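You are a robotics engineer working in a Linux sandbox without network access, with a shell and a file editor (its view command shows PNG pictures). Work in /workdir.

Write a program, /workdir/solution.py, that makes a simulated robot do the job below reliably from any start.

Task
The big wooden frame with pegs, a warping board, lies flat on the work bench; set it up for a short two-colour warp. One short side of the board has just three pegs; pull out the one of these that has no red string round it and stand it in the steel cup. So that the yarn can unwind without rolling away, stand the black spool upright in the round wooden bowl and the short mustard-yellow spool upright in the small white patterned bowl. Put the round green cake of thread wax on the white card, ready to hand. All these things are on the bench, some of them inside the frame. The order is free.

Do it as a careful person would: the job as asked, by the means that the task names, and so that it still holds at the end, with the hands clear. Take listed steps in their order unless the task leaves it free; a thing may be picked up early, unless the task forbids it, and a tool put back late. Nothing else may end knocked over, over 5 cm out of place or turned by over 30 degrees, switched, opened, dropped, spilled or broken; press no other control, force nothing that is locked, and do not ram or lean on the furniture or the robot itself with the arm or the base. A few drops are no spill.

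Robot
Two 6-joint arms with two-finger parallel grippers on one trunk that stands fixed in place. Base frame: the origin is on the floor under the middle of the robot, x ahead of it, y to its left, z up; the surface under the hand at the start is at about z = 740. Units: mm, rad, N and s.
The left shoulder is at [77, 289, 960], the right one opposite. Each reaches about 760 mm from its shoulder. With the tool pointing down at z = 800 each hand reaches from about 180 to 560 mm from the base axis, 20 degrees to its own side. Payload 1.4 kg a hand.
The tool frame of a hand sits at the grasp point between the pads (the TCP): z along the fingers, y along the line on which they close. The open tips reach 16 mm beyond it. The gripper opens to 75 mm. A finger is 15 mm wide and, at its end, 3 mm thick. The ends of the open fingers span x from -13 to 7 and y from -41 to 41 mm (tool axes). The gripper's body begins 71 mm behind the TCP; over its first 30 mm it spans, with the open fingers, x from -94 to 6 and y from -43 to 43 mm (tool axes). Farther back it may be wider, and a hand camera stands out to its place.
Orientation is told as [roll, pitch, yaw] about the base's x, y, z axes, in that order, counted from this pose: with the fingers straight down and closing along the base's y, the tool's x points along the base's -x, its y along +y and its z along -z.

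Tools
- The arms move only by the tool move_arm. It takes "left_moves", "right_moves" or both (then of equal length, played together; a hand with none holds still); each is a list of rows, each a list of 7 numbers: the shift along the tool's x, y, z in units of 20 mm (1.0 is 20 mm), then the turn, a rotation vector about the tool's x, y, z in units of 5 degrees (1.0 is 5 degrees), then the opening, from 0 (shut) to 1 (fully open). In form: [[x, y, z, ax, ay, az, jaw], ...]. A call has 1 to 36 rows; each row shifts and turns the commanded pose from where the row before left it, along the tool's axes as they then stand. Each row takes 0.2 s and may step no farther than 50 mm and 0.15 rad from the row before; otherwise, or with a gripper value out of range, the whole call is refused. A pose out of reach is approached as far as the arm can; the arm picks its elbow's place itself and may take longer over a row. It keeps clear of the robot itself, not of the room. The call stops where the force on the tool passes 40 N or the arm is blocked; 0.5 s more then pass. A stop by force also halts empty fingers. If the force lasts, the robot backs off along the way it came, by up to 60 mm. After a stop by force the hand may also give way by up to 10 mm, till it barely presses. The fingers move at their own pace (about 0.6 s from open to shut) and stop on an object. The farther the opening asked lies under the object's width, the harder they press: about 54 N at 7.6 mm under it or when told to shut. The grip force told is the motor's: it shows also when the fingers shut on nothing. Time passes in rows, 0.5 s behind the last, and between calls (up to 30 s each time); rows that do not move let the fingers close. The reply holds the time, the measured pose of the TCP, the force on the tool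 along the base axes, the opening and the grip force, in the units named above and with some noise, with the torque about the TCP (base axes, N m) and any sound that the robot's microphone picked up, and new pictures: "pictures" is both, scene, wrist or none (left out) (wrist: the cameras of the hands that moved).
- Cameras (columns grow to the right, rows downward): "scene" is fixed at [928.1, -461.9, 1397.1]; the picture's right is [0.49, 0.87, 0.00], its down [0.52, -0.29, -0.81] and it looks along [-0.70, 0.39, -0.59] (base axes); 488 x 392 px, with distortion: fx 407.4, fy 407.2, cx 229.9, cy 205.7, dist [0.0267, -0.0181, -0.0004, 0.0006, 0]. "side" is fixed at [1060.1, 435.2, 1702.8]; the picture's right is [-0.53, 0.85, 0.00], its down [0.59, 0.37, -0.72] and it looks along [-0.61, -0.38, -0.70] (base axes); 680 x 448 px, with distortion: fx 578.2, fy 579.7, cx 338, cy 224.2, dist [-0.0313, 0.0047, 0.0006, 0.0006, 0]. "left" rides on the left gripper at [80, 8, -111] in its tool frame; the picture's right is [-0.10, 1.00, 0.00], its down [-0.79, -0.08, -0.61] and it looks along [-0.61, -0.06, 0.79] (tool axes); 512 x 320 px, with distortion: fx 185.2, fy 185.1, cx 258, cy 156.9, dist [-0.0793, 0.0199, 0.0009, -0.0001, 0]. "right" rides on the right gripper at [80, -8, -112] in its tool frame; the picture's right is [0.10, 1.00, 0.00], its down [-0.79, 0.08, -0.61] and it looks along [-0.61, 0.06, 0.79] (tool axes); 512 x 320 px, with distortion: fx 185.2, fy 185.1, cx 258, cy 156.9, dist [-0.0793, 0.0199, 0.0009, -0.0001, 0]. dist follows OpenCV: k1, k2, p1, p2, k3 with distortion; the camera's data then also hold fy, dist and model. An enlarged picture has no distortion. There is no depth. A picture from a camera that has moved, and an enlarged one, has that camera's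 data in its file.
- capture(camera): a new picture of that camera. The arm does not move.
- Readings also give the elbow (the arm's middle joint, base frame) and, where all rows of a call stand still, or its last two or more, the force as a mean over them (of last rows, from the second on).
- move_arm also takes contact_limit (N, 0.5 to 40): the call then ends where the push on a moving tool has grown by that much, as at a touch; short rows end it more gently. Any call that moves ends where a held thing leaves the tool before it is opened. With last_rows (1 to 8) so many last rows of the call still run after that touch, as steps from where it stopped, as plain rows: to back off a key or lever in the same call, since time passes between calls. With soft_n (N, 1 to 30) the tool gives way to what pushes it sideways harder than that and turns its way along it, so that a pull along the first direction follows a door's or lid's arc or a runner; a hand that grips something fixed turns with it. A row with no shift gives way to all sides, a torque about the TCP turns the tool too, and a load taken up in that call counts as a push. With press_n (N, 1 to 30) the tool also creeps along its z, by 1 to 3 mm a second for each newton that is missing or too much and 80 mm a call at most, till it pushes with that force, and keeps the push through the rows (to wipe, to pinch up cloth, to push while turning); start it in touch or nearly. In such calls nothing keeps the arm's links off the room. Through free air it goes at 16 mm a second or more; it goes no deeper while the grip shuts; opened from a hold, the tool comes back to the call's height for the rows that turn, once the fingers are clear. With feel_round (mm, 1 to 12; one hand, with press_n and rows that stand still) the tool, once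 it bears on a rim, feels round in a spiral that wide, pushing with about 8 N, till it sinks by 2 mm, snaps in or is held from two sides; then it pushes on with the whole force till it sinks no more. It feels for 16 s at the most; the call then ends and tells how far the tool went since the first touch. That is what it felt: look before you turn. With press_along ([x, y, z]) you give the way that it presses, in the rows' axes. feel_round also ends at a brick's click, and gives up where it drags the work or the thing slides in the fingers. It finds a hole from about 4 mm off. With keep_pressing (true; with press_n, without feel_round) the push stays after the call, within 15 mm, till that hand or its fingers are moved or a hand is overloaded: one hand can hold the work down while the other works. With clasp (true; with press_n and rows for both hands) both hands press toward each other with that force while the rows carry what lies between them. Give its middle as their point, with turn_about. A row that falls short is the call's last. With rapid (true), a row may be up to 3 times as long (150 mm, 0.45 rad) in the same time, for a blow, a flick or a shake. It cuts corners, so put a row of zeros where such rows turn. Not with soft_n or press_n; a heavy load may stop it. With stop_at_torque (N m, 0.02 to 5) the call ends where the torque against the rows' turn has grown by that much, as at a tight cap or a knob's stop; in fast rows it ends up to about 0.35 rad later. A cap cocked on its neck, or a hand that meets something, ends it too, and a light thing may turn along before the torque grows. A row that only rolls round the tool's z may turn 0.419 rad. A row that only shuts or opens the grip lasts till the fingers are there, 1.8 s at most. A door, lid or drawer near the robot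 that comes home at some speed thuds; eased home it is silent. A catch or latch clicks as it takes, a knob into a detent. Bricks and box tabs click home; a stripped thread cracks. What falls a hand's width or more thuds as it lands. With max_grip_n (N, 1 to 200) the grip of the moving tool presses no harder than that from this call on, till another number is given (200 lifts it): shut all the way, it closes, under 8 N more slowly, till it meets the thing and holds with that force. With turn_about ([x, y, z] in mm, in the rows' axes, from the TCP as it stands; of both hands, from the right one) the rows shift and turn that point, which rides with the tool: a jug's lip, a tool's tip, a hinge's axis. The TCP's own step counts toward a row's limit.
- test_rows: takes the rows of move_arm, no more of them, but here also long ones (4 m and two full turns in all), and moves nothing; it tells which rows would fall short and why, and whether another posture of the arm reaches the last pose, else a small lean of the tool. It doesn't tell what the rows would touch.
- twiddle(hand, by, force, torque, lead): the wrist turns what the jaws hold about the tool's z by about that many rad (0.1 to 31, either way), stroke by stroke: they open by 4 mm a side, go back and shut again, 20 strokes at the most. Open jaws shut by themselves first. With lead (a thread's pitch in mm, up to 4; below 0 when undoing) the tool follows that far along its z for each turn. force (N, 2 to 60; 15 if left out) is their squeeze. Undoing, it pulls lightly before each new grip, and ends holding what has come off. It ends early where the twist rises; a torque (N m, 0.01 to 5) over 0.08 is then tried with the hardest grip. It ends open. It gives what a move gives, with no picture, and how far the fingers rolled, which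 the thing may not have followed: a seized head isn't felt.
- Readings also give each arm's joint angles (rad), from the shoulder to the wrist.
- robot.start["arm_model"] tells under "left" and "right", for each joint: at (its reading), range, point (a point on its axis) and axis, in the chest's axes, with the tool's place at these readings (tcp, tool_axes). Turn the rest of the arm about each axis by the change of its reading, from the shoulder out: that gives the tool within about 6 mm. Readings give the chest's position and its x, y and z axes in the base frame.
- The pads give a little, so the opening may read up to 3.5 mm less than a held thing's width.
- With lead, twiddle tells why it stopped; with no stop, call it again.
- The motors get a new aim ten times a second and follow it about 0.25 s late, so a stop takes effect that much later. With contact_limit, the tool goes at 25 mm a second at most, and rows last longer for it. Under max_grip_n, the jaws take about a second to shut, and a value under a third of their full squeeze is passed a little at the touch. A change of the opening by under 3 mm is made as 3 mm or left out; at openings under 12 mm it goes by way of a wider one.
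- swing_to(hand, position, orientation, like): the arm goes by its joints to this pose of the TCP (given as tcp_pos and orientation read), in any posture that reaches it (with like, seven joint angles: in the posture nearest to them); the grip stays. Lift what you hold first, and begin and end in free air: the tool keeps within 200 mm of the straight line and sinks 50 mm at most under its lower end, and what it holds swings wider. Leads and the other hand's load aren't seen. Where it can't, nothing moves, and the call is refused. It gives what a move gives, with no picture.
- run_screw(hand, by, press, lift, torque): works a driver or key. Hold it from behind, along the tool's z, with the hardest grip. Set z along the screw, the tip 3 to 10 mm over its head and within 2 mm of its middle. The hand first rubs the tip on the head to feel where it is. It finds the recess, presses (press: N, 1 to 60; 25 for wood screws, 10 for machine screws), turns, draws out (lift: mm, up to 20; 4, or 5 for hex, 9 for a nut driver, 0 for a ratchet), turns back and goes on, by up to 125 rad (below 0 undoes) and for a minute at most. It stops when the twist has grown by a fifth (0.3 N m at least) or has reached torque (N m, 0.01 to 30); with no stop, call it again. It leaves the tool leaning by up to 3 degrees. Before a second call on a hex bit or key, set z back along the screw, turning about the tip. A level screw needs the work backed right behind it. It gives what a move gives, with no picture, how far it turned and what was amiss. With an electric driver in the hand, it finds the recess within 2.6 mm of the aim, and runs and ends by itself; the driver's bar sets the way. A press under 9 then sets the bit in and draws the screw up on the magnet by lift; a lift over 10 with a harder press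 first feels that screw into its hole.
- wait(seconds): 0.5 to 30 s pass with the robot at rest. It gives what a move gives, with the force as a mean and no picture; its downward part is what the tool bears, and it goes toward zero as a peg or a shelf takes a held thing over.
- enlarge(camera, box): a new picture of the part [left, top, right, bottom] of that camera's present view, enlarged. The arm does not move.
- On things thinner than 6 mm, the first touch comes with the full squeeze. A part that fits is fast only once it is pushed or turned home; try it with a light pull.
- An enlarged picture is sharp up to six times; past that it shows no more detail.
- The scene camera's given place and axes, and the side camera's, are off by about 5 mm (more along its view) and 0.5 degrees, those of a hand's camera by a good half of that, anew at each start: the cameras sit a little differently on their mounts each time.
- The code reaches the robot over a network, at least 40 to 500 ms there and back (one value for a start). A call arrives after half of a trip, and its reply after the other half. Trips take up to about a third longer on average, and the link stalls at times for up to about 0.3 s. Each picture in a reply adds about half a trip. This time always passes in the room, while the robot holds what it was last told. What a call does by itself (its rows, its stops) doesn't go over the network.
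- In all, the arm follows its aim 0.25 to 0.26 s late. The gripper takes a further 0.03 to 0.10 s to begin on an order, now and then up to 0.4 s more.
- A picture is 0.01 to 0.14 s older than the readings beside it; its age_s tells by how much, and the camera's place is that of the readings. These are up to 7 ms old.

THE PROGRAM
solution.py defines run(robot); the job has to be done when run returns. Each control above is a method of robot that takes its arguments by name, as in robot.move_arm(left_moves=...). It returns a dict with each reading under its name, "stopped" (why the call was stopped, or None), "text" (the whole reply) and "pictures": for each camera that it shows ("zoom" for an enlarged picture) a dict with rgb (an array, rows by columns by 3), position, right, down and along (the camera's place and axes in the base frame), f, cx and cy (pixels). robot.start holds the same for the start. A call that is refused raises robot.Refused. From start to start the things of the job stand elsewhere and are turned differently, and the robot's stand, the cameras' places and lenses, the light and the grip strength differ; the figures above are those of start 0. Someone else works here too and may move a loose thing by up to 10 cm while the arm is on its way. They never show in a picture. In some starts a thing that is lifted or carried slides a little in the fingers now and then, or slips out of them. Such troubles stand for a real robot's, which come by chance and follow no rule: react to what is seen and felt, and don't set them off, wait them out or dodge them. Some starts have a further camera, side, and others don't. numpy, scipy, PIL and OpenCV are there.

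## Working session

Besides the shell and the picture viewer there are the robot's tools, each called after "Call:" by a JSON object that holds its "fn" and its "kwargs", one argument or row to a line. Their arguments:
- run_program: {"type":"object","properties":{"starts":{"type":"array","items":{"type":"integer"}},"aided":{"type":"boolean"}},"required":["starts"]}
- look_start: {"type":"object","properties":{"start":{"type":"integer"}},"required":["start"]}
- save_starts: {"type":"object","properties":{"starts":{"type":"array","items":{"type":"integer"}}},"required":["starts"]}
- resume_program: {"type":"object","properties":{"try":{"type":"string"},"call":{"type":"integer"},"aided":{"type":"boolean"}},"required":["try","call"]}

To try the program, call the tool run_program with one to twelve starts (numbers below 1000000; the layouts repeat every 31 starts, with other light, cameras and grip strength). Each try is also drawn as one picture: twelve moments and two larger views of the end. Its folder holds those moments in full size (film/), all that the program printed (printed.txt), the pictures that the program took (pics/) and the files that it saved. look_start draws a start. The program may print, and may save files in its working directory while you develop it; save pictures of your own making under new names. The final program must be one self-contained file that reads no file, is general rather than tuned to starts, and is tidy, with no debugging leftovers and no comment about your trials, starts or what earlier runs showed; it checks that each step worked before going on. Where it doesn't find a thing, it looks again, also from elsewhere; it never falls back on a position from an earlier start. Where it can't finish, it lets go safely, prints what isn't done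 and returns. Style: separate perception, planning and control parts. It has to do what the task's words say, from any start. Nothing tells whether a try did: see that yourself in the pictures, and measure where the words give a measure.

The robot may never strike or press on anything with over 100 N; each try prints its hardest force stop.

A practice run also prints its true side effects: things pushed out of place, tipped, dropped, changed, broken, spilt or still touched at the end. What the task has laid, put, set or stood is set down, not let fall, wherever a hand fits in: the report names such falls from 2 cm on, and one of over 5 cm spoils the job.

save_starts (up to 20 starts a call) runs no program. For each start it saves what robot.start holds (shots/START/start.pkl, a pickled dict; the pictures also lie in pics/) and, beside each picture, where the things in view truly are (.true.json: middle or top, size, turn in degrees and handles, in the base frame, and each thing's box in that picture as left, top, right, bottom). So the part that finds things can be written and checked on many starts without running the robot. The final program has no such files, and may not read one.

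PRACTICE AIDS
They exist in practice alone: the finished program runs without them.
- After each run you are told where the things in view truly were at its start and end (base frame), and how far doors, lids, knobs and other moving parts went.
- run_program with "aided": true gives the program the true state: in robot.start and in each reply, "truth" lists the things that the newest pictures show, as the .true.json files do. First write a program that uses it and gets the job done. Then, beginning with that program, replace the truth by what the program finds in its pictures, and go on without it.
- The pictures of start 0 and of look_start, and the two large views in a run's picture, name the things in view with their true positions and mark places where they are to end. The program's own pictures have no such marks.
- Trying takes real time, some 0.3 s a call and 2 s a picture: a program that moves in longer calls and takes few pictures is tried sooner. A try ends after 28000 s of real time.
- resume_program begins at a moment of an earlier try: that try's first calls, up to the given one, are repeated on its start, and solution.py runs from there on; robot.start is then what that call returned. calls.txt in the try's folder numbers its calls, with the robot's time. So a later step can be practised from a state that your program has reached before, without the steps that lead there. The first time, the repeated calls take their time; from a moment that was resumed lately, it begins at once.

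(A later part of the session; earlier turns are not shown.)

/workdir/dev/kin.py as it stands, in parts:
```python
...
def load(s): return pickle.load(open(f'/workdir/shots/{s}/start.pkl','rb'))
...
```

```bash
cd /workdir; cat > solution.py <<'E'
import numpy as np, pickle, os, sys, time
from scipy.spatial.transform import Rotation as Rot
DOWN=np.diag([-1.,1,-1])
def toolR(heading,tilt): return Rot.from_euler('xyz',[0,-tilt,heading],degrees=True).as_matrix()@DOWN
def pose(r,h): return np.array(r[h+'_tcp_pos']),Rot.from_euler('xyz',r[h+'_orientation']).as_matrix()@DOWN
def rows(p0,R0,p1,R1,jaw,step=30):
    rv=Rot.from_matrix(R0.T@R1).as_rotvec()
    n=int(max(1,np.ceil(np.linalg.norm(p1-p0)/step),np.ceil(np.linalg.norm(rv)/0.1)))
    out=[];R=R0
    for i in range(n):
        out.append([*(R.T@(p1-p0)/n/20),*(np.degrees(rv/n)/5),jaw]); R=R@Rot.from_rotvec(rv/n).as_matrix()
    return [[float(v) for v in r] for r in out]
def proj(c,X):
    d=np.array(X)-c['position']; z=d@c['along']
    return c['cx']+c['f']*(d@c['right'])/z,c['cy']+c['f']*(d@c['down'])/z,c['f']/z
def run(robot):
    print(os.getcwd(),os.path.exists('/workdir/dev/kin.py'),os.cpu_count())
    log=[('start',robot.start)]
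    T=robot.start['truth']; print(type(T),T if len(str(T))<300 else str(T)[:300])
    cmd={h:pose(robot.start,h) for h in('left','right')}
    def go(h,p,hd,tl,jaw=1,pics='both'):
        p=np.array(p,float);R=toolR(hd,tl)
        r=robot.move_arm(**{h+'_moves':rows(*cmd[h],p,R,jaw)},pictures=pics); cmd[h]=(p,R)
        pm,Rm=pose(r,h)
        print(h,p,hd,tl,'err',(pm-p).round(1),np.degrees(Rot.from_matrix(Rm@R.T).as_rotvec()).round(1),r[h+'_force'],r['stopped'],r['time_s'],list(r['pictures']))
        log.append((h,r)); return r
    for cam in('scene','side'):
        c=robot.start['pictures'][cam]
        for X,s in(((380,-144,863),110),((252,-371,779),60),((389,-298,768),75),((370,260,797),80),((500,190,770),85),((360,100,798),85),((470,40,745),110),((620,-144,850),130)):
            u,v,k=proj(c,X); b=[int(u-s*k),int(v-s*k),int(u+s*k),int(v+s*k)]
            try:
                r=robot.enlarge(camera=cam,box=b); log.append(('zoom',r)); print(b,{a:(x.shape if a=='rgb' else x) for a,x in r['pictures']['zoom'].items()},r.get('time_s'))
            except robot.Refused as e: print('refused',b,e)
    print(r['text'])
    for p,hd,tl in(((330,200,980),0,0),((400,200,980),0,0),((400,200,930),0,0),((400,200,930),0,20),((480,190,930),-15,20),((480,190,930),-15,40),((480,60,900),-30,35),((420,0,880),-10,10),((420,20,980),-30,20),((300,260,930),-10,20),((300,260,980),20,0),((250,330,980),0,0)):
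        r=go('left',p,hd,tl)
    print(r['text'])
    r=robot.enlarge(camera='left',box=[0,0,512,320]); log.append(('zoom',r)); print({a:(x.shape if a=='rgb' else x) for a,x in r['pictures']['zoom'].items()})
    r=robot.enlarge(camera='left',box=[128,0,384,160]); log.append(('zoom',r)); print({a:(x.shape if a=='rgb' else x) for a,x in r['pictures']['zoom'].items()})
    for p,hd,tl in(((280,-370,950),0,0),((252,-371,880),-20,0),((370,-298,880),0,0),((370,-298,880),0,20),((300,-250,1000),20,20),((330,-170,1000),25,45),((330,-170,950),25,45),((330,-170,1030),25,45),((360,100,1030),50,50),((360,100,950),50,50),((360,100,1030),50,50),((300,-250,1030),20,20)):
        r=go('right',p,hd,tl)
    for j in (0.6,0.2,0,1): go('right',(300,-250,1030),20,20,j,'wrist')
    pickle.dump(log,open('log.pkl','wb'))
E
```

```text
(no output)
```

Call:
{"fn": "run_program", "kwargs": {
  "starts": [0],
  "aided": true
}}

```text
start 0: the program ran to its end; ended at 50 s after 46 calls; force stops 0; side effects: none; picture: runs/003_start0/film.png
truly, at the start (base frame, mm): idle peg middle [380.0, -144.0, 863.0], turned -90.0 degrees; steel cup top [360.0, 100.0, 744.0], turned -90.0 degrees; yarn spool middle [370.0, 260.0, 797.0], turned -90.0 degrees; wooden bowl top [500.0, 190.0, 747.0], turned -90.0 degrees; yarn spool middle [252.0, -371.0, 779.0], turned 102.0 degrees; patterned bowl top [389.0, -298.0, 744.0], turned 145.0 degrees; wax cake middle [420.0, 0.0, 748.0], turned -90.0 degrees; warp card middle [510.0, 70.0, 740.0], turned -86.0 degrees; steel cup middle [360.0, 100.0, 798.0], turned -90.0 degrees; wooden bowl middle [500.0, 190.0, 770.0], turned -90.0 degrees; patterned bowl middle [389.0, -298.0, 768.0], turned 145.0 degrees; warping board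 middle [515.0, 295.0, 776.0], turned -90.0 degrees; old warp slip middle [515.0, -75.0, 740.0], its own corners [[483.0, -9.0, 740.0], [472.0, -135.0, 740.0], [547.0, -142.0, 740.0], [558.0, -15.0, 740.0]], 100% lying open; zero key middle [562.0, -501.0, 775.0], slid to -0.0 (shut 0.0, open 4.0); end counter middle [550.0, -520.0, 757.0], turned -90.0 degrees; count key middle [562.0, -535.0, 775.0], slid to -0.0 (shut 0.0, open 4.0)
truly, at the end (base frame, mm): idle peg middle [380.0, -144.0, 863.0], turned -90.0 degrees; steel cup top [360.0, 100.0, 744.0], turned -90.0 degrees; yarn spool middle [370.0, 260.0, 797.0], turned -90.0 degrees; wooden bowl top [500.0, 190.0, 747.0], turned -90.0 degrees; yarn spool middle [252.0, -371.0, 779.0], turned 102.0 degrees; patterned bowl top [389.0, -298.0, 744.0], turned 145.0 degrees; wax cake middle [420.0, 0.0, 748.0], turned -90.0 degrees; warp card middle [510.0, 70.0, 740.0], turned -86.0 degrees; patterned bowl middle [389.0, -298.0, 768.0], turned 145.0 degrees; steel cup middle [360.0, 100.0, 798.0], turned -90.0 degrees; warping board middle [515.0, 295.0, 776.0], turned -90.0 degrees; start ring middle [478.0, 437.0, 743.0], turned -90.0 degrees; end peg middle [587.0, -145.0, 866.0], turned -90.0 degrees; wooden bowl middle [500.0, 190.0, 770.0], turned -90.0 degrees; spare peg middle [565.0, 323.0, 753.0], turned -90.0 degrees; spare peg middle [565.0, 293.0, 753.0], turned -90.0 degrees
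truly, parts that move: zero key slides from 0 (shut) to 4 (open) mm: -0 at the start, -0 to -0 on the way, -0 at the end; count key slides from 0 (shut) to 4 (open) mm: -0 at the start, -0 to -0 on the way, -0 at the end; tool drawer slides from 0 (shut) to 300 (open) mm: 0 at the start, 0 to 0 on the way, 0 at the end
23.1]
left joints allow a turn about the tool's z of: [2.094, -2.269]
chest position: [0.1, -0.2, 959.9]
chest axes: [[1.0, 0.0, 0.0], [0.0, 1.0, 0.0], [0.0, 0.0, 1.0]]
{'position': array([ 172.5,  337.6, 1091. ]), 'right': array([9.750e-02, 9.952e-01, 7.000e-04]), 'down': array([ 0.7889, -0.0777,  0.6097]), 'along': array([ 0.6068, -0.059 , -0.7926]), 'f': 170.8, 'cx': 257.7, 'cy': 157.7, 'age_s': 0.083, 'rgb': (320, 512, 3)}
{'position': array([ 172.5,  337.6, 1091. ]), 'right': array([9.750e-02, 9.952e-01, 7.000e-04]), 'down': array([ 0.7889, -0.0777,  0.6097]), 'along': array([ 0.6068, -0.0589, -0.7926]), 'f': 342.8, 'cx': 260.0, 'cy': 314.1, 'age_s': 0.106, 'rgb': (320, 512, 3)}
right [ 280. -370.  950.] 0 0 err [ 1.1 -1.3  1.7] [-0.   0.4  0.3] [0.6, -0.7, 0.7] None 25.2 ['scene', 'right']
right [ 252. -371.  880.] -20 0 err [0.2 0.9 1.8] [-0.1  0.2  0.6] [2.4, 0.8, 1.1] None 26.8 ['scene', 'right']
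right [ 370. -298.  880.] 0 0 err [-1.7 -0.4  2.4] [-0.  -0.2 -0.4] [-6.6, -0.1, -1.5] None 28.6 ['scene', 'right']
right [ 370. -298.  880.] 0 20 err [ 0.2  0.1 -1.4] [ 0.2  0.4 -0.1] [-0.6, -2.4, -0.5] None 30.4 ['scene', 'right']
right [ 300. -250. 1000.] 20 20 err [-0.5 -2.4 -3.7] [-0.1  0.6 -0.4] [-0.3, -1.9, -3.5] None 32.1 ['scene', 'right']
right [ 330. -170. 1000.] 25 45 err [0.3 1.6 1.6] [0.  0.3 0.5] [3.2, 0.8, 3.2] None 33.9 ['scene', 'right']
right [ 330. -170.  950.] 25 45 err [0.7 0.9 4.5] [ 0.3 -0.2  0.3] [-0.1, 0.0, 3.1] None 35.0 ['scene', 'right']
right [ 330. -170. 1030.] 25 45 err [-1.4  0.1 -2.5] [0.1 0.  0.4] [-2.8, -2.6, -5.4] None 36.4 ['scene', 'right']
right [ 360.  100. 1030.] 50 50 err [-1.  -2.9 -0.8] [-0.5  0.1 -0.6] [-4.2, -6.8, -3.2] None 39.1 ['scene', 'right']
right [360. 100. 950.] 50 50 err [1.4 1.4 6.8] [ 0.4 -0.4 -0.6] [-0.1, -0.2, 3.1] None 40.5 ['scene', 'right']
right [ 360.  100. 1030.] 50 50 err [  1.5   1.  -10.2] [-0.7  0.3 -0.5] [-1.3, -3.0, -3.3] None 42.0 ['scene', 'right']
right [ 300. -250. 1030.] 20 20 err [ 1.4 -0.2 -2.3] [-0.3  0.1 -0. ] [-1.4, 1.7, -2.8] None 45.1 ['scene', 'right']
right [ 300. -250. 1030.] 20 20 err [ 1.  -0.5 -2. ] [-0.1  0.1 -0.2] [1.9, 1.5, 0.0] None 46.3 ['right']
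right [ 300. -250. 1030.] 20 20 err [ 0.  -0.3 -2.3] [-0.2  0.2 -0. ] [0.7, 0.3, -1.0] None 47.4 ['right']
right [ 300. -250. 1030.] 20 20 err [-0.1 -0.4 -1.9] [ 0.   0.2 -0.1] [2.0, 0.7, 0.2] None 48.5 ['right']
right [ 300. -250. 1030.] 20 20 err [-0.8 -0.2 -1.5] [ 0.1  0.3 -0. ] [0.0, 0.9, -0.4] None 49.8 ['right']
```

```bash
cd /workdir; ls runs/003_start0 runs/003_start0/pics | head -40; cat runs/003_start0/printed.txt | cut -c1-330; cat runs/003_start0/calls.txt | cut -c1-200 | head -30
```

```text
runs/003_start0:
calls.txt
film
film.png
log.pkl
pics
printed.txt
solution.py

runs/003_start0/pics:
000_left.json
000_left.png
000_right.json
000_right.png
000_scene.json
000_scene.png
000_side.json
000_side.png
001_zoom.json
001_zoom.png
002_zoom.json
002_zoom.png
003_zoom.json
003_zoom.png
004_zoom.json
004_zoom.png
005_zoom.json
005_zoom.png
006_zoom.json
006_zoom.png
007_zoom.json
007_zoom.png
008_zoom.json
008_zoom.png
009_zoom.json
009_zoom.png
010_zoom.json
010_zoom.png
011_zoom.json
011_zoom.png
/workdir/runs/003_start0 True 2
<class 'list'> [{'name': 'idle peg', 'centre': [380.0, -144.0, 863.0], 'size': [15.0, 15.0, 176.0], 'yaw': -90.0, 'tilt': 2, 'foot_top_z': [775.0, 951.0]}, {'name': 'steel cup', 'top': [360.0, 100.0, 744.0], 'size': [45.0, 45.0], 'yaw': -90.0}, {'name': 'yarn spool', 'centre': [370.0, 260.0, 797.0], 'size': [44.0,
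[181, 179, 289, 287] {'position': array([ 928.1, -461.9, 1397.1]), 'right': array([0.4864, 0.8737, 0.    ]), 'down': array([ 0.5161, -0.2873, -0.8069]), 'along': array([-0.705 ,  0.3925, -0.5907]), 'f': 1477.9, 'cx': 225.5, 'cy': 96.8, 'age_s': 0.095, 'rgb': (392, 488, 3)} None
[86, 235, 141, 290] {'position': array([ 928.1, -461.9, 1397.1]), 'right': array([0.4864, 0.8737, 0.    ]), 'down': array([ 0.5161, -0.2873, -0.8069]), 'along': array([-0.705 ,  0.3925, -0.5907]), 'f': 2901.4, 'cx': 1071.2, 'cy': -208.3, 'age_s': 0.095, 'rgb': (392, 488, 3)} None
[133, 259, 207, 334] {'position': array([ 928.1, -461.9, 1397.1]), 'right': array([0.4864, 0.8737, 0.    ]), 'down': array([ 0.5161, -0.2873, -0.8069]), 'along': array([-0.705 ,  0.3925, -0.5907]), 'f': 2131.8, 'cx': 556.9, 'cy': -278.6, 'age_s': 0.095, 'rgb': (392, 488, 3)} None
[340, 169, 403, 232] {'position': array([ 928.1, -461.9, 1397.1]), 'right': array([0.4864, 0.8737, 0.    ]), 'down': array([ 0.5161, -0.2873, -0.8069]), 'along': array([-0.705 ,  0.3925, -0.5907]), 'f': 2538.6, 'cx': -635.0, 'cy': 227.8, 'age_s': 0.104, 'rgb': (392, 488, 3)} None
[351, 211, 425, 285] {'position': array([ 928.1, -461.9, 1397.1]), 'right': array([0.4864, 0.8737, 0.    ]), 'down': array([ 0.5161, -0.2873, -0.8069]), 'along': array([-0.705 ,  0.3925, -0.5907]), 'f': 2163.5, 'cx': -591.5, 'cy': -28.4, 'age_s': 0.084, 'rgb': (392, 488, 3)} None
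[284, 182, 355, 253] {'position': array([ 928.1, -461.9, 1397.1]), 'right': array([0.4864, 0.8737, 0.    ]), 'down': array([ 0.5161, -0.2873, -0.8069]), 'along': array([-0.705 ,  0.3925, -0.5907]), 'f': 2248.5, 'cx': -249.4, 'cy': 130.5, 'age_s': 0.08, 'rgb': (392, 488, 3)} None
[277, 221, 376, 320] {'position': array([ 928.1, -461.9, 1397.1]), 'right': array([0.4864, 0.8737, 0.    ]), 'down': array([ 0.5161, -0.2873, -0.8069]), 'along': array([-0.705 ,  0.3925, -0.5907]), 'f': 1614.3, 'cx': -137.6, 'cy': -60.7, 'age_s': 0.08, 'rgb': (392, 488, 3)} None
refused [228, 243, 387, 402] 402 is not a number from 0 to 392
[224, 165, 329, 270] {'position': array([1060.1,  435.2, 1702.8]), 'right': array([-0.5323,  0.8466,  0.    ]), 'down': array([ 0.5895,  0.3706, -0.7177]), 'along': array([-0.6076, -0.382 , -0.6964]), 'f': 2476.1, 'cx': 603.7, 'cy': 253.2, 'age_s': 0.088, 'rgb': (449, 680, 3)} None
[212, 155, 260, 203] {'position': array([1060.1,  435.2, 1702.8]), 'right': array([-0.5323,  0.8466,  0.    ]), 'down': array([ 0.5895,  0.3706, -0.7177]), 'along': array([-0.6076, -0.382 , -0.6964]), 'f': 5399.2, 'cx': 1294.2, 'cy': 646.3, 'age_s': 0.087, 'rgb': (449, 680, 3)} None
[191, 193, 256, 258] {'position': array([1060.1,  435.2, 1702.8]), 'right': array([-0.5323,  0.8466,  0.    ]), 'down': array([ 0.5895,  0.3706, -0.7177]), 'along': array([-0.6076, -0.382 , -0.6964]), 'f': 3996.6, 'cx': 1133.0, 'cy': 215.7, 'age_s': 0.097, 'rgb': (449, 680, 3)} None
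[409, 275, 492, 357] {'position': array([1060.1,  435.2, 1702.8]), 'right': array([-0.5323,  0.8466,  0.    ]), 'down': array([ 0.5895,  0.3706, -0.7177]), 'along': array([-0.6076, -0.382 , -0.6964]), 'f': 3159.8, 'cx': -276.2, 'cy': -277.2, 'age_s': 0.08, 'rgb': (449, 680, 3)} None
[340, 311, 431, 402] {'position': array([1060.1,  435.2, 1702.8]), 'right': array([-0.5323,  0.8466,  0.    ]), 'down': array([ 0.5895,  0.3706, -0.7177]), 'along': array([-0.6076, -0.382 , -0.6964]), 'f': 2845.0, 'cx': 105.7, 'cy': -426.1, 'age_s': 0.103, 'rgb': (449, 680, 3)} None
[339, 237, 422, 320] {'position': array([1060.1,  435.2, 1702.8]), 'right': array([-0.5323,  0.8466,  0.    ]), 'down': array([ 0.5895,  0.3706, -0.7177]), 'along': array([-0.6076, -0.382 , -0.6964]), 'f': 3131.8, 'cx': 109.6, 'cy': -69.3, 'age_s': 0.102, 'rgb': (449, 680, 3)} None
[273, 265, 382, 373] {'position': array([1060.1,  435.2, 1702.8]), 'right': array([-0.5323,  0.8466,  0.    ]), 'down': array([ 0.5895,  0.3706, -0.7177]), 'along': array([-0.6076, -0.382 , -0.6964]), 'f': 2404.6, 'cx': 383.8, 'cy': -169.5, 'age_s': 0.102, 'rgb': (449, 680, 3)} None
[131, 228, 270, 367] {'position': array([1060.1,  435.2, 1702.8]), 'right': array([-0.5323,  0.8466,  0.    ]), 'down': array([ 0.5895,  0.3706, -0.7177]), 'along': array([-0.6076, -0.382 , -0.6964]), 'f': 1862.1, 'cx': 785.0, 'cy': -12.2, 'age_s': 0.092, 'rgb': (449, 680, 3)} None
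3.22 times; it has an f, cx and cy of its own
left [330. 200. 980.] 0 0 err [-0.3 -1.  -1.4] [-0.2  0.5 -0.1] [3.6, -0.7, 1.4] None 4.4 ['scene', 'left']
left [400. 200. 980.] 0 0 err [-3.1 -2.   1.4] [-0.2 -0.6 -0. ] [-9.5, 2.1, -3.1] None 5.7 ['scene', 'left']
left [400. 200. 930.] 0 0 err [ 0.7 -3.6  6. ] [-0.3 -0.8 -0.1] [0.3, -1.1, 3.2] None 6.9 ['scene', 'left']
left [400. 200. 930.] 0 20 err [ 0.6  0.4 -2. ] [-0.2  0.6 -0.2] [7.1, -1.4, 0.0] None 8.5 ['scene', 'left']
left [480. 190. 930.] -15 20 err [-0.9 -0.8  2.6] [-0.1 -0.5  0.2] [-7.9, 1.4, -1.5] None 9.8 ['scene', 'left']
left [480. 190. 930.] -15 40 err [-0.2 -0.3 -3.4] [0.1 0.8 0. ] [2.8, -1.1, 1.1] None 11.5 ['scene', 'left']
left [480.  60. 900.] -30 35 err [-0.3 -0.2  2.8] [-0.6 -0.6  0.3] [-7.0, 4.8, -1.8] None 13.2 ['scene', 'left']
left [420.   0. 880.] -10 10 err [1.9 0.9 4.6] [-0.6 -0.5 -0. ] [-0.1, 1.5, 0.8] None 15.2 ['scene', 'left']
left [420.  20. 980.] -30 20 err [-0.3 -1.5 -7. ] [ 0.4  0.7 -0. ] [6.6, -6.8, 2.0] None 16.8 ['scene', 'left']
left [300. 260. 930.] -10 20 err [-0.9  1.4  0.5] [ 0.1  0.6 -0.1] [4.7, -1.4, 1.6] None 19.6 ['scene', 'left']
left [300. 260. 980.] 20 0 err [-2.2  0.  -0.7] [-0.  -0.3 -0.8] [-5.4, 0.7, -3.4] None 21.7 ['scene', 'left']
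left [250. 330. 980.] 0 0 err [ 2.4 -0.8 -0.7] [ 0.1  0.1 -0. ] [3.5, 0.2, 2.3] None 23.3 ['scene', 'left']
time_s: 23.3
left_tcp_pos: [252.4, 329.2, 979.3]
left_orientation: [0.002, 0.002, 0.0]
left_force: [3.5, 0.2, 2.3]
left_moment: [0.0, 0.0, 0.06]
left_width: 75.0
left_finger_force: 0.0
left_joint angles: [-0.122, -0.127, 0.0, 1.948, 1.323, 1.573, -0.122]
left_elbow: [45.9, 297.9, 1222.1]
right_tcp_pos: [252.8, -476.4, 976.9]
right_orientation: [-0.012, 0.002, -0.005]
right_force: [0.0, -0.5, -0.8]
right_moment: [-0.02, 0.02, 0.02]
right_width: 75.0
right_finger_force: 0.1
right_joint angles: [-0.635, 0.084, 0.0, 1.751, 1.302, 1.581, -0.63]
right_elbow: [94.0, -325.0, 1223.1]
left joints allow a turn about the tool's z of: [2.094, -2.269]
chest position: [0.1, -0.2, 959.9]
chest axes: [[1.0, 0.0, 0.0], [0.0, 1.0, 0.0], [0.0, 0.0, 1.0]]
{'position': array([ 172.5,  337.6, 1091. ]), 'right': array([9.750e-02, 9.952e-01, 7.000e-04]), 'down': array([ 0.7889, -0.0777,  0.6097]), 'along': array([ 0.6068, -0.059 , -0.7926]), 'f': 170.8, 'cx': 257.7, 'cy': 157.7, 'age_s': 0.083, 'rgb': (320, 512, 3)}
{'position': array([ 172.5,  337.6, 1091. ]), 'right': array([9.750e-02, 9.952e-01, 7.000e-04]), 'down': array([ 0.7889, -0.0777,  0.6097]), 'along': array([ 0.6068, -0.0589, -0.7926]), 'f': 342.8, 'cx': 260.0, 'cy': 314.1, 'age_s': 0.106, 'rgb': (320, 512, 3)}
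right [ 280. -370.  950.] 0 0 err [ 1.1 -1.3  1.7] [-0.   0.4  0.3] [0.6, -0.7, 0.7] None 25.2 ['scene', 'right']
right [ 252. -371.  880.] -20 0 err [0.2 0.9 1.8] [-0.1  0.2  0.6] [2.4, 0.8, 1.1] None 26.8 ['scene', 'right']
right [ 370. -298.  880.] 0 0 err [-1.7 -0.4  2.4] [-0.  -0.2 -0.4] [-6.6, -0.1, -1.5] None 28.6 ['scene', 'right']
right [ 370. -298.  880.] 0 20 err [ 0.2  0.1 -1.4] [ 0.2  0.4 -0.1] [-0.6, -2.4, -0.5] None 30.4 ['scene', 'right']
right [ 300. -250. 1000.] 20 20 err [-0.5 -2.4 -3.7] [-0.1  0.6 -0.4] [-0.3, -1.9, -3.5] None 32.1 ['scene', 'right']
right [ 330. -170. 1000.] 25 45 err [0.3 1.6 1.6] [0.  0.3 0.5] [3.2, 0.8, 3.2] None 33.9 ['scene', 'right']
right [ 330. -170.  950.] 25 45 err [0.7 0.9 4.5] [ 0.3 -0.2  0.3] [-0.1, 0.0, 3.1] None 35.0 ['scene', 'right']
right [ 330. -170. 1030.] 25 45 err [-1.4  0.1 -2.5] [0.1 0.  0.4] [-2.8, -2.6, -5.4] None 36.4 ['scene', 'right']
right [ 360.  100. 1030.] 50 50 err [-1.  -2.9 -0.8] [-0.5  0.1 -0.6] [-4.2, -6.8, -3.2] None 39.1 ['scene', 'right']
right [360. 100. 950.] 50 50 err [1.4 1.4 6.8] [ 0.4 -0.4 -0.6] [-0.1, -0.2, 3.1] None 40.5 ['scene', 'right']
right [ 360.  100. 1030.] 50 50 err [  1.5   1.  -10.2] [-0.7  0.3 -0.5] [-1.3, -3.0, -3.3] None 42.0 ['scene', 'right']
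right [ 300. -250. 1030.] 20 20 err [ 1.4 -0.2 -2.3] [-0.3  0.1 -0. ] [-1.4, 1.7, -2.8] None 45.1 ['scene', 'right']
right [ 300. -250. 1030.] 20 20 err [ 1.  -0.5 -2. ] [-0.1  0.1 -0.2] [1.9, 1.5, 0.0] None 46.3 ['right']
right [ 300. -250. 1030.] 20 20 err [ 0.  -0.3 -2.3] [-0.2  0.2 -0. ] [0.7, 0.3, -1.0] None 47.4 ['right']
right [ 300. -250. 1030.] 20 20 err [-0.1 -0.4 -1.9] [ 0.   0.2 -0.1] [2.0, 0.7, 0.2] None 48.5 ['right']
right [ 300. -250. 1030.] 20 20 err [-0.8 -0.2 -1.5] [ 0.1  0.3 -0. ] [0.0, 0.9, -0.4] None 49.8 ['right']
1 0.1 s enlarge
2 0.3 s enlarge
3 0.5 s enlarge
4 0.7 s enlarge
5 0.9 s enlarge
6 1.1 s enlarge
7 1.3 s enlarge
8 1.6 s enlarge
9 1.9 s enlarge
10 2.1 s enlarge
11 2.3 s enlarge
12 2.5 s enlarge
13 2.7 s enlarge
14 2.9 s enlarge
15 3.1 s enlarge
16 4.4 s move_arm
17 5.7 s move_arm
18 6.9 s move_arm
19 8.5 s move_arm
20 9.8 s move_arm
21 11.5 s move_arm
22 13.2 s move_arm
23 15.2 s move_arm
24 16.8 s move_arm
25 19.6 s move_arm
26 21.7 s move_arm
27 23.3 s move_arm
28 23.5 s enlarge
29 23.7 s enlarge
30 25.2 s move_arm
```

View /workdir/runs/003_start0/film.png

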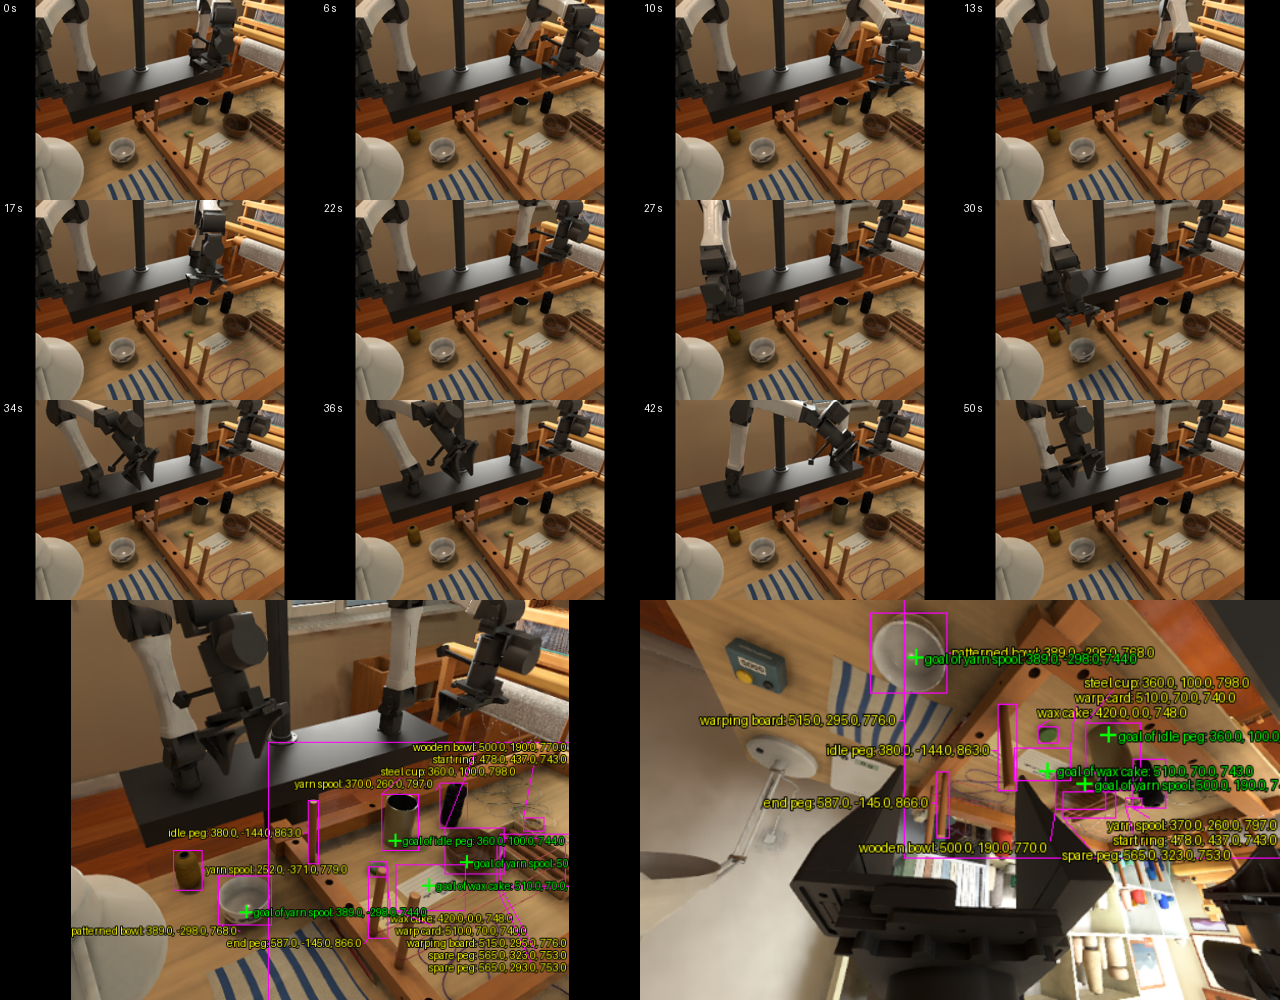

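```bash
cd /workdir; python3 - <<'E'
import pickle,cv2,numpy as np
log=pickle.load(open('runs/003_start0/log.pkl','rb'))
z=[r['pictures']['zoom']['rgb'] for k,r in log if k=='zoom']
a=z[:7]+[z[0]*0]
cv2.imwrite('viz/a.png',np.vstack([np.hstack(a[:4]),np.hstack(a[4:8])])[...,::-1])
a=z[7:15]+[z[7]*0]
cv2.imwrite('viz/b.png',np.vstack([np.hstack(a[:3]),np.hstack(a[3:6]),np.hstack(a[6:9])])[...,::-1])
for h in('left','right'):
    a=[r['pictures'][h]['rgb'] for k,r in log if k==h]
    a+= [z[15],z[16]] if h=='left' else []
    while len(a)%4: a.append(a[0]*0)
    cv2.imwrite(f'viz/{h}.png',np.vstack([np.hstack(a[i:i+4]) for i in range(0,len(a),4)])[...,::-1])
print(log[-1][1].keys()); print(log[-1][1]['truth'])
E
```

```text
dict_keys(['stopped', 'text', 'time_s', 'left_tcp_pos', 'left_orientation', 'left_force', 'left_mean force', 'left_moment', 'left_width', 'left_finger_force', 'left_joint angles', 'left_elbow', 'right_tcp_pos', 'right_orientation', 'right_force', 'right_mean force', 'right_moment', 'right_width', 'right_finger_force', 'right_joint angles', 'right_elbow', "right joints allow a turn about the tool's z of", 'chest position', 'chest axes', 'truth', 'pictures'])
[{'name': 'idle peg', 'centre': [380.0, -144.0, 863.0], 'size': [15.0, 15.0, 176.0], 'yaw': -90.0, 'tilt': 2, 'foot_top_z': [775.0, 951.0]}, {'name': 'steel cup', 'top': [360.0, 100.0, 744.0], 'size': [45.0, 45.0], 'yaw': -90.0}, {'name': 'yarn spool', 'centre': [370.0, 260.0, 797.0], 'size': [44.0, 44.0, 113.0], 'yaw': -90.0, 'tilt': 0, 'foot_top_z': [740.0, 853.0]}, {'name': 'wooden bowl', 'top': [500.0, 190.0, 747.0], 'size': [50.0, 50.0], 'yaw': -90.0}, {'name': 'yarn spool', 'centre': [252.0, -371.0, 779.0], 'size': [48.0, 48.0, 77.0], 'yaw': 102.0, 'tilt': 0, 'foot_top_z': [740.0, 817.0]}, {'name':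 'patterned bowl', 'top': [389.0, -298.0, 744.0], 'size': [40.0, 40.0], 'yaw': 145.0}, {'name': 'wax cake', 'centre': [420.0, 0.0, 748.0], 'size': [39.0, 39.0, 16.0], 'yaw': -90.0, 'tilt': 0, 'foot_top_z': [740.0, 756.0]}, {'name': 'warp card', 'centre': [510.0, 70.0, 740.0], 'size': [127.0, 76.0, 0.0], 'yaw': -86.0, 'tilt': 0, 'foot_top_z': [740.0, 740.0]}, {'name': 'patterned bowl', 'centre': [389.0, -298.0, 768.0], 'size': [100.0, 98.0, 56.0], 'yaw': 145.0, 'tilt': 0, 'foot_top_z': [740.0, 796.0]}, {'name': 'steel cup', 'centre': [360.0, 100.0, 798.0], 'size': [70.0, 68.0, 115.0], 'yaw': -90.0, 'tilt': 0, 'foot_top_z': [740.0, 855.0]}, {'name': 'warping board', 'centre': [515.0, 295.0, 776.0], 'size': [965.0, 580.0, 41.0], 'yaw': -90.0, 'tilt': 2, 'foot_top_z': [740.0, 812.0]}, {'name': 'start ring', 'centre': [478.0, 437.0, 743.0], 'size': [51.0, 51.0, 10.0], 'yaw': -90.0, 'tilt': 0, 'foot_top_z': [739.0, 748.0]}, {'name': 'end peg', 'centre': [587.0, -145.0, 866.0], 'size': [15.0, 15.0, 176.0], 'yaw': -90.0, 'tilt': 2, 'foot_top_z': [777.0, 954.0]}, {'name': 'wooden bowl', 'centre': [500.0, 190.0, 770.0], 'size': [120.0, 117.0, 59.0], 'yaw': -90.0, 'tilt': 0, 'foot_top_z': [740.0, 799.0]}, {'name': 'spare peg', 'centre': [565.0, 323.0, 753.0], 'size': [15.0, 15.0, 176.0], 'yaw': -90.0, 'tilt': 90, 'foot_top_z': [743.0, 762.0]}, {'name': 'spare peg', 'centre': [565.0, 293.0, 753.0], 'size': [15.0, 15.0, 176.0], 'yaw': -90.0, 'tilt': 90, 'foot_top_z': [743.0, 762.0]}]
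```

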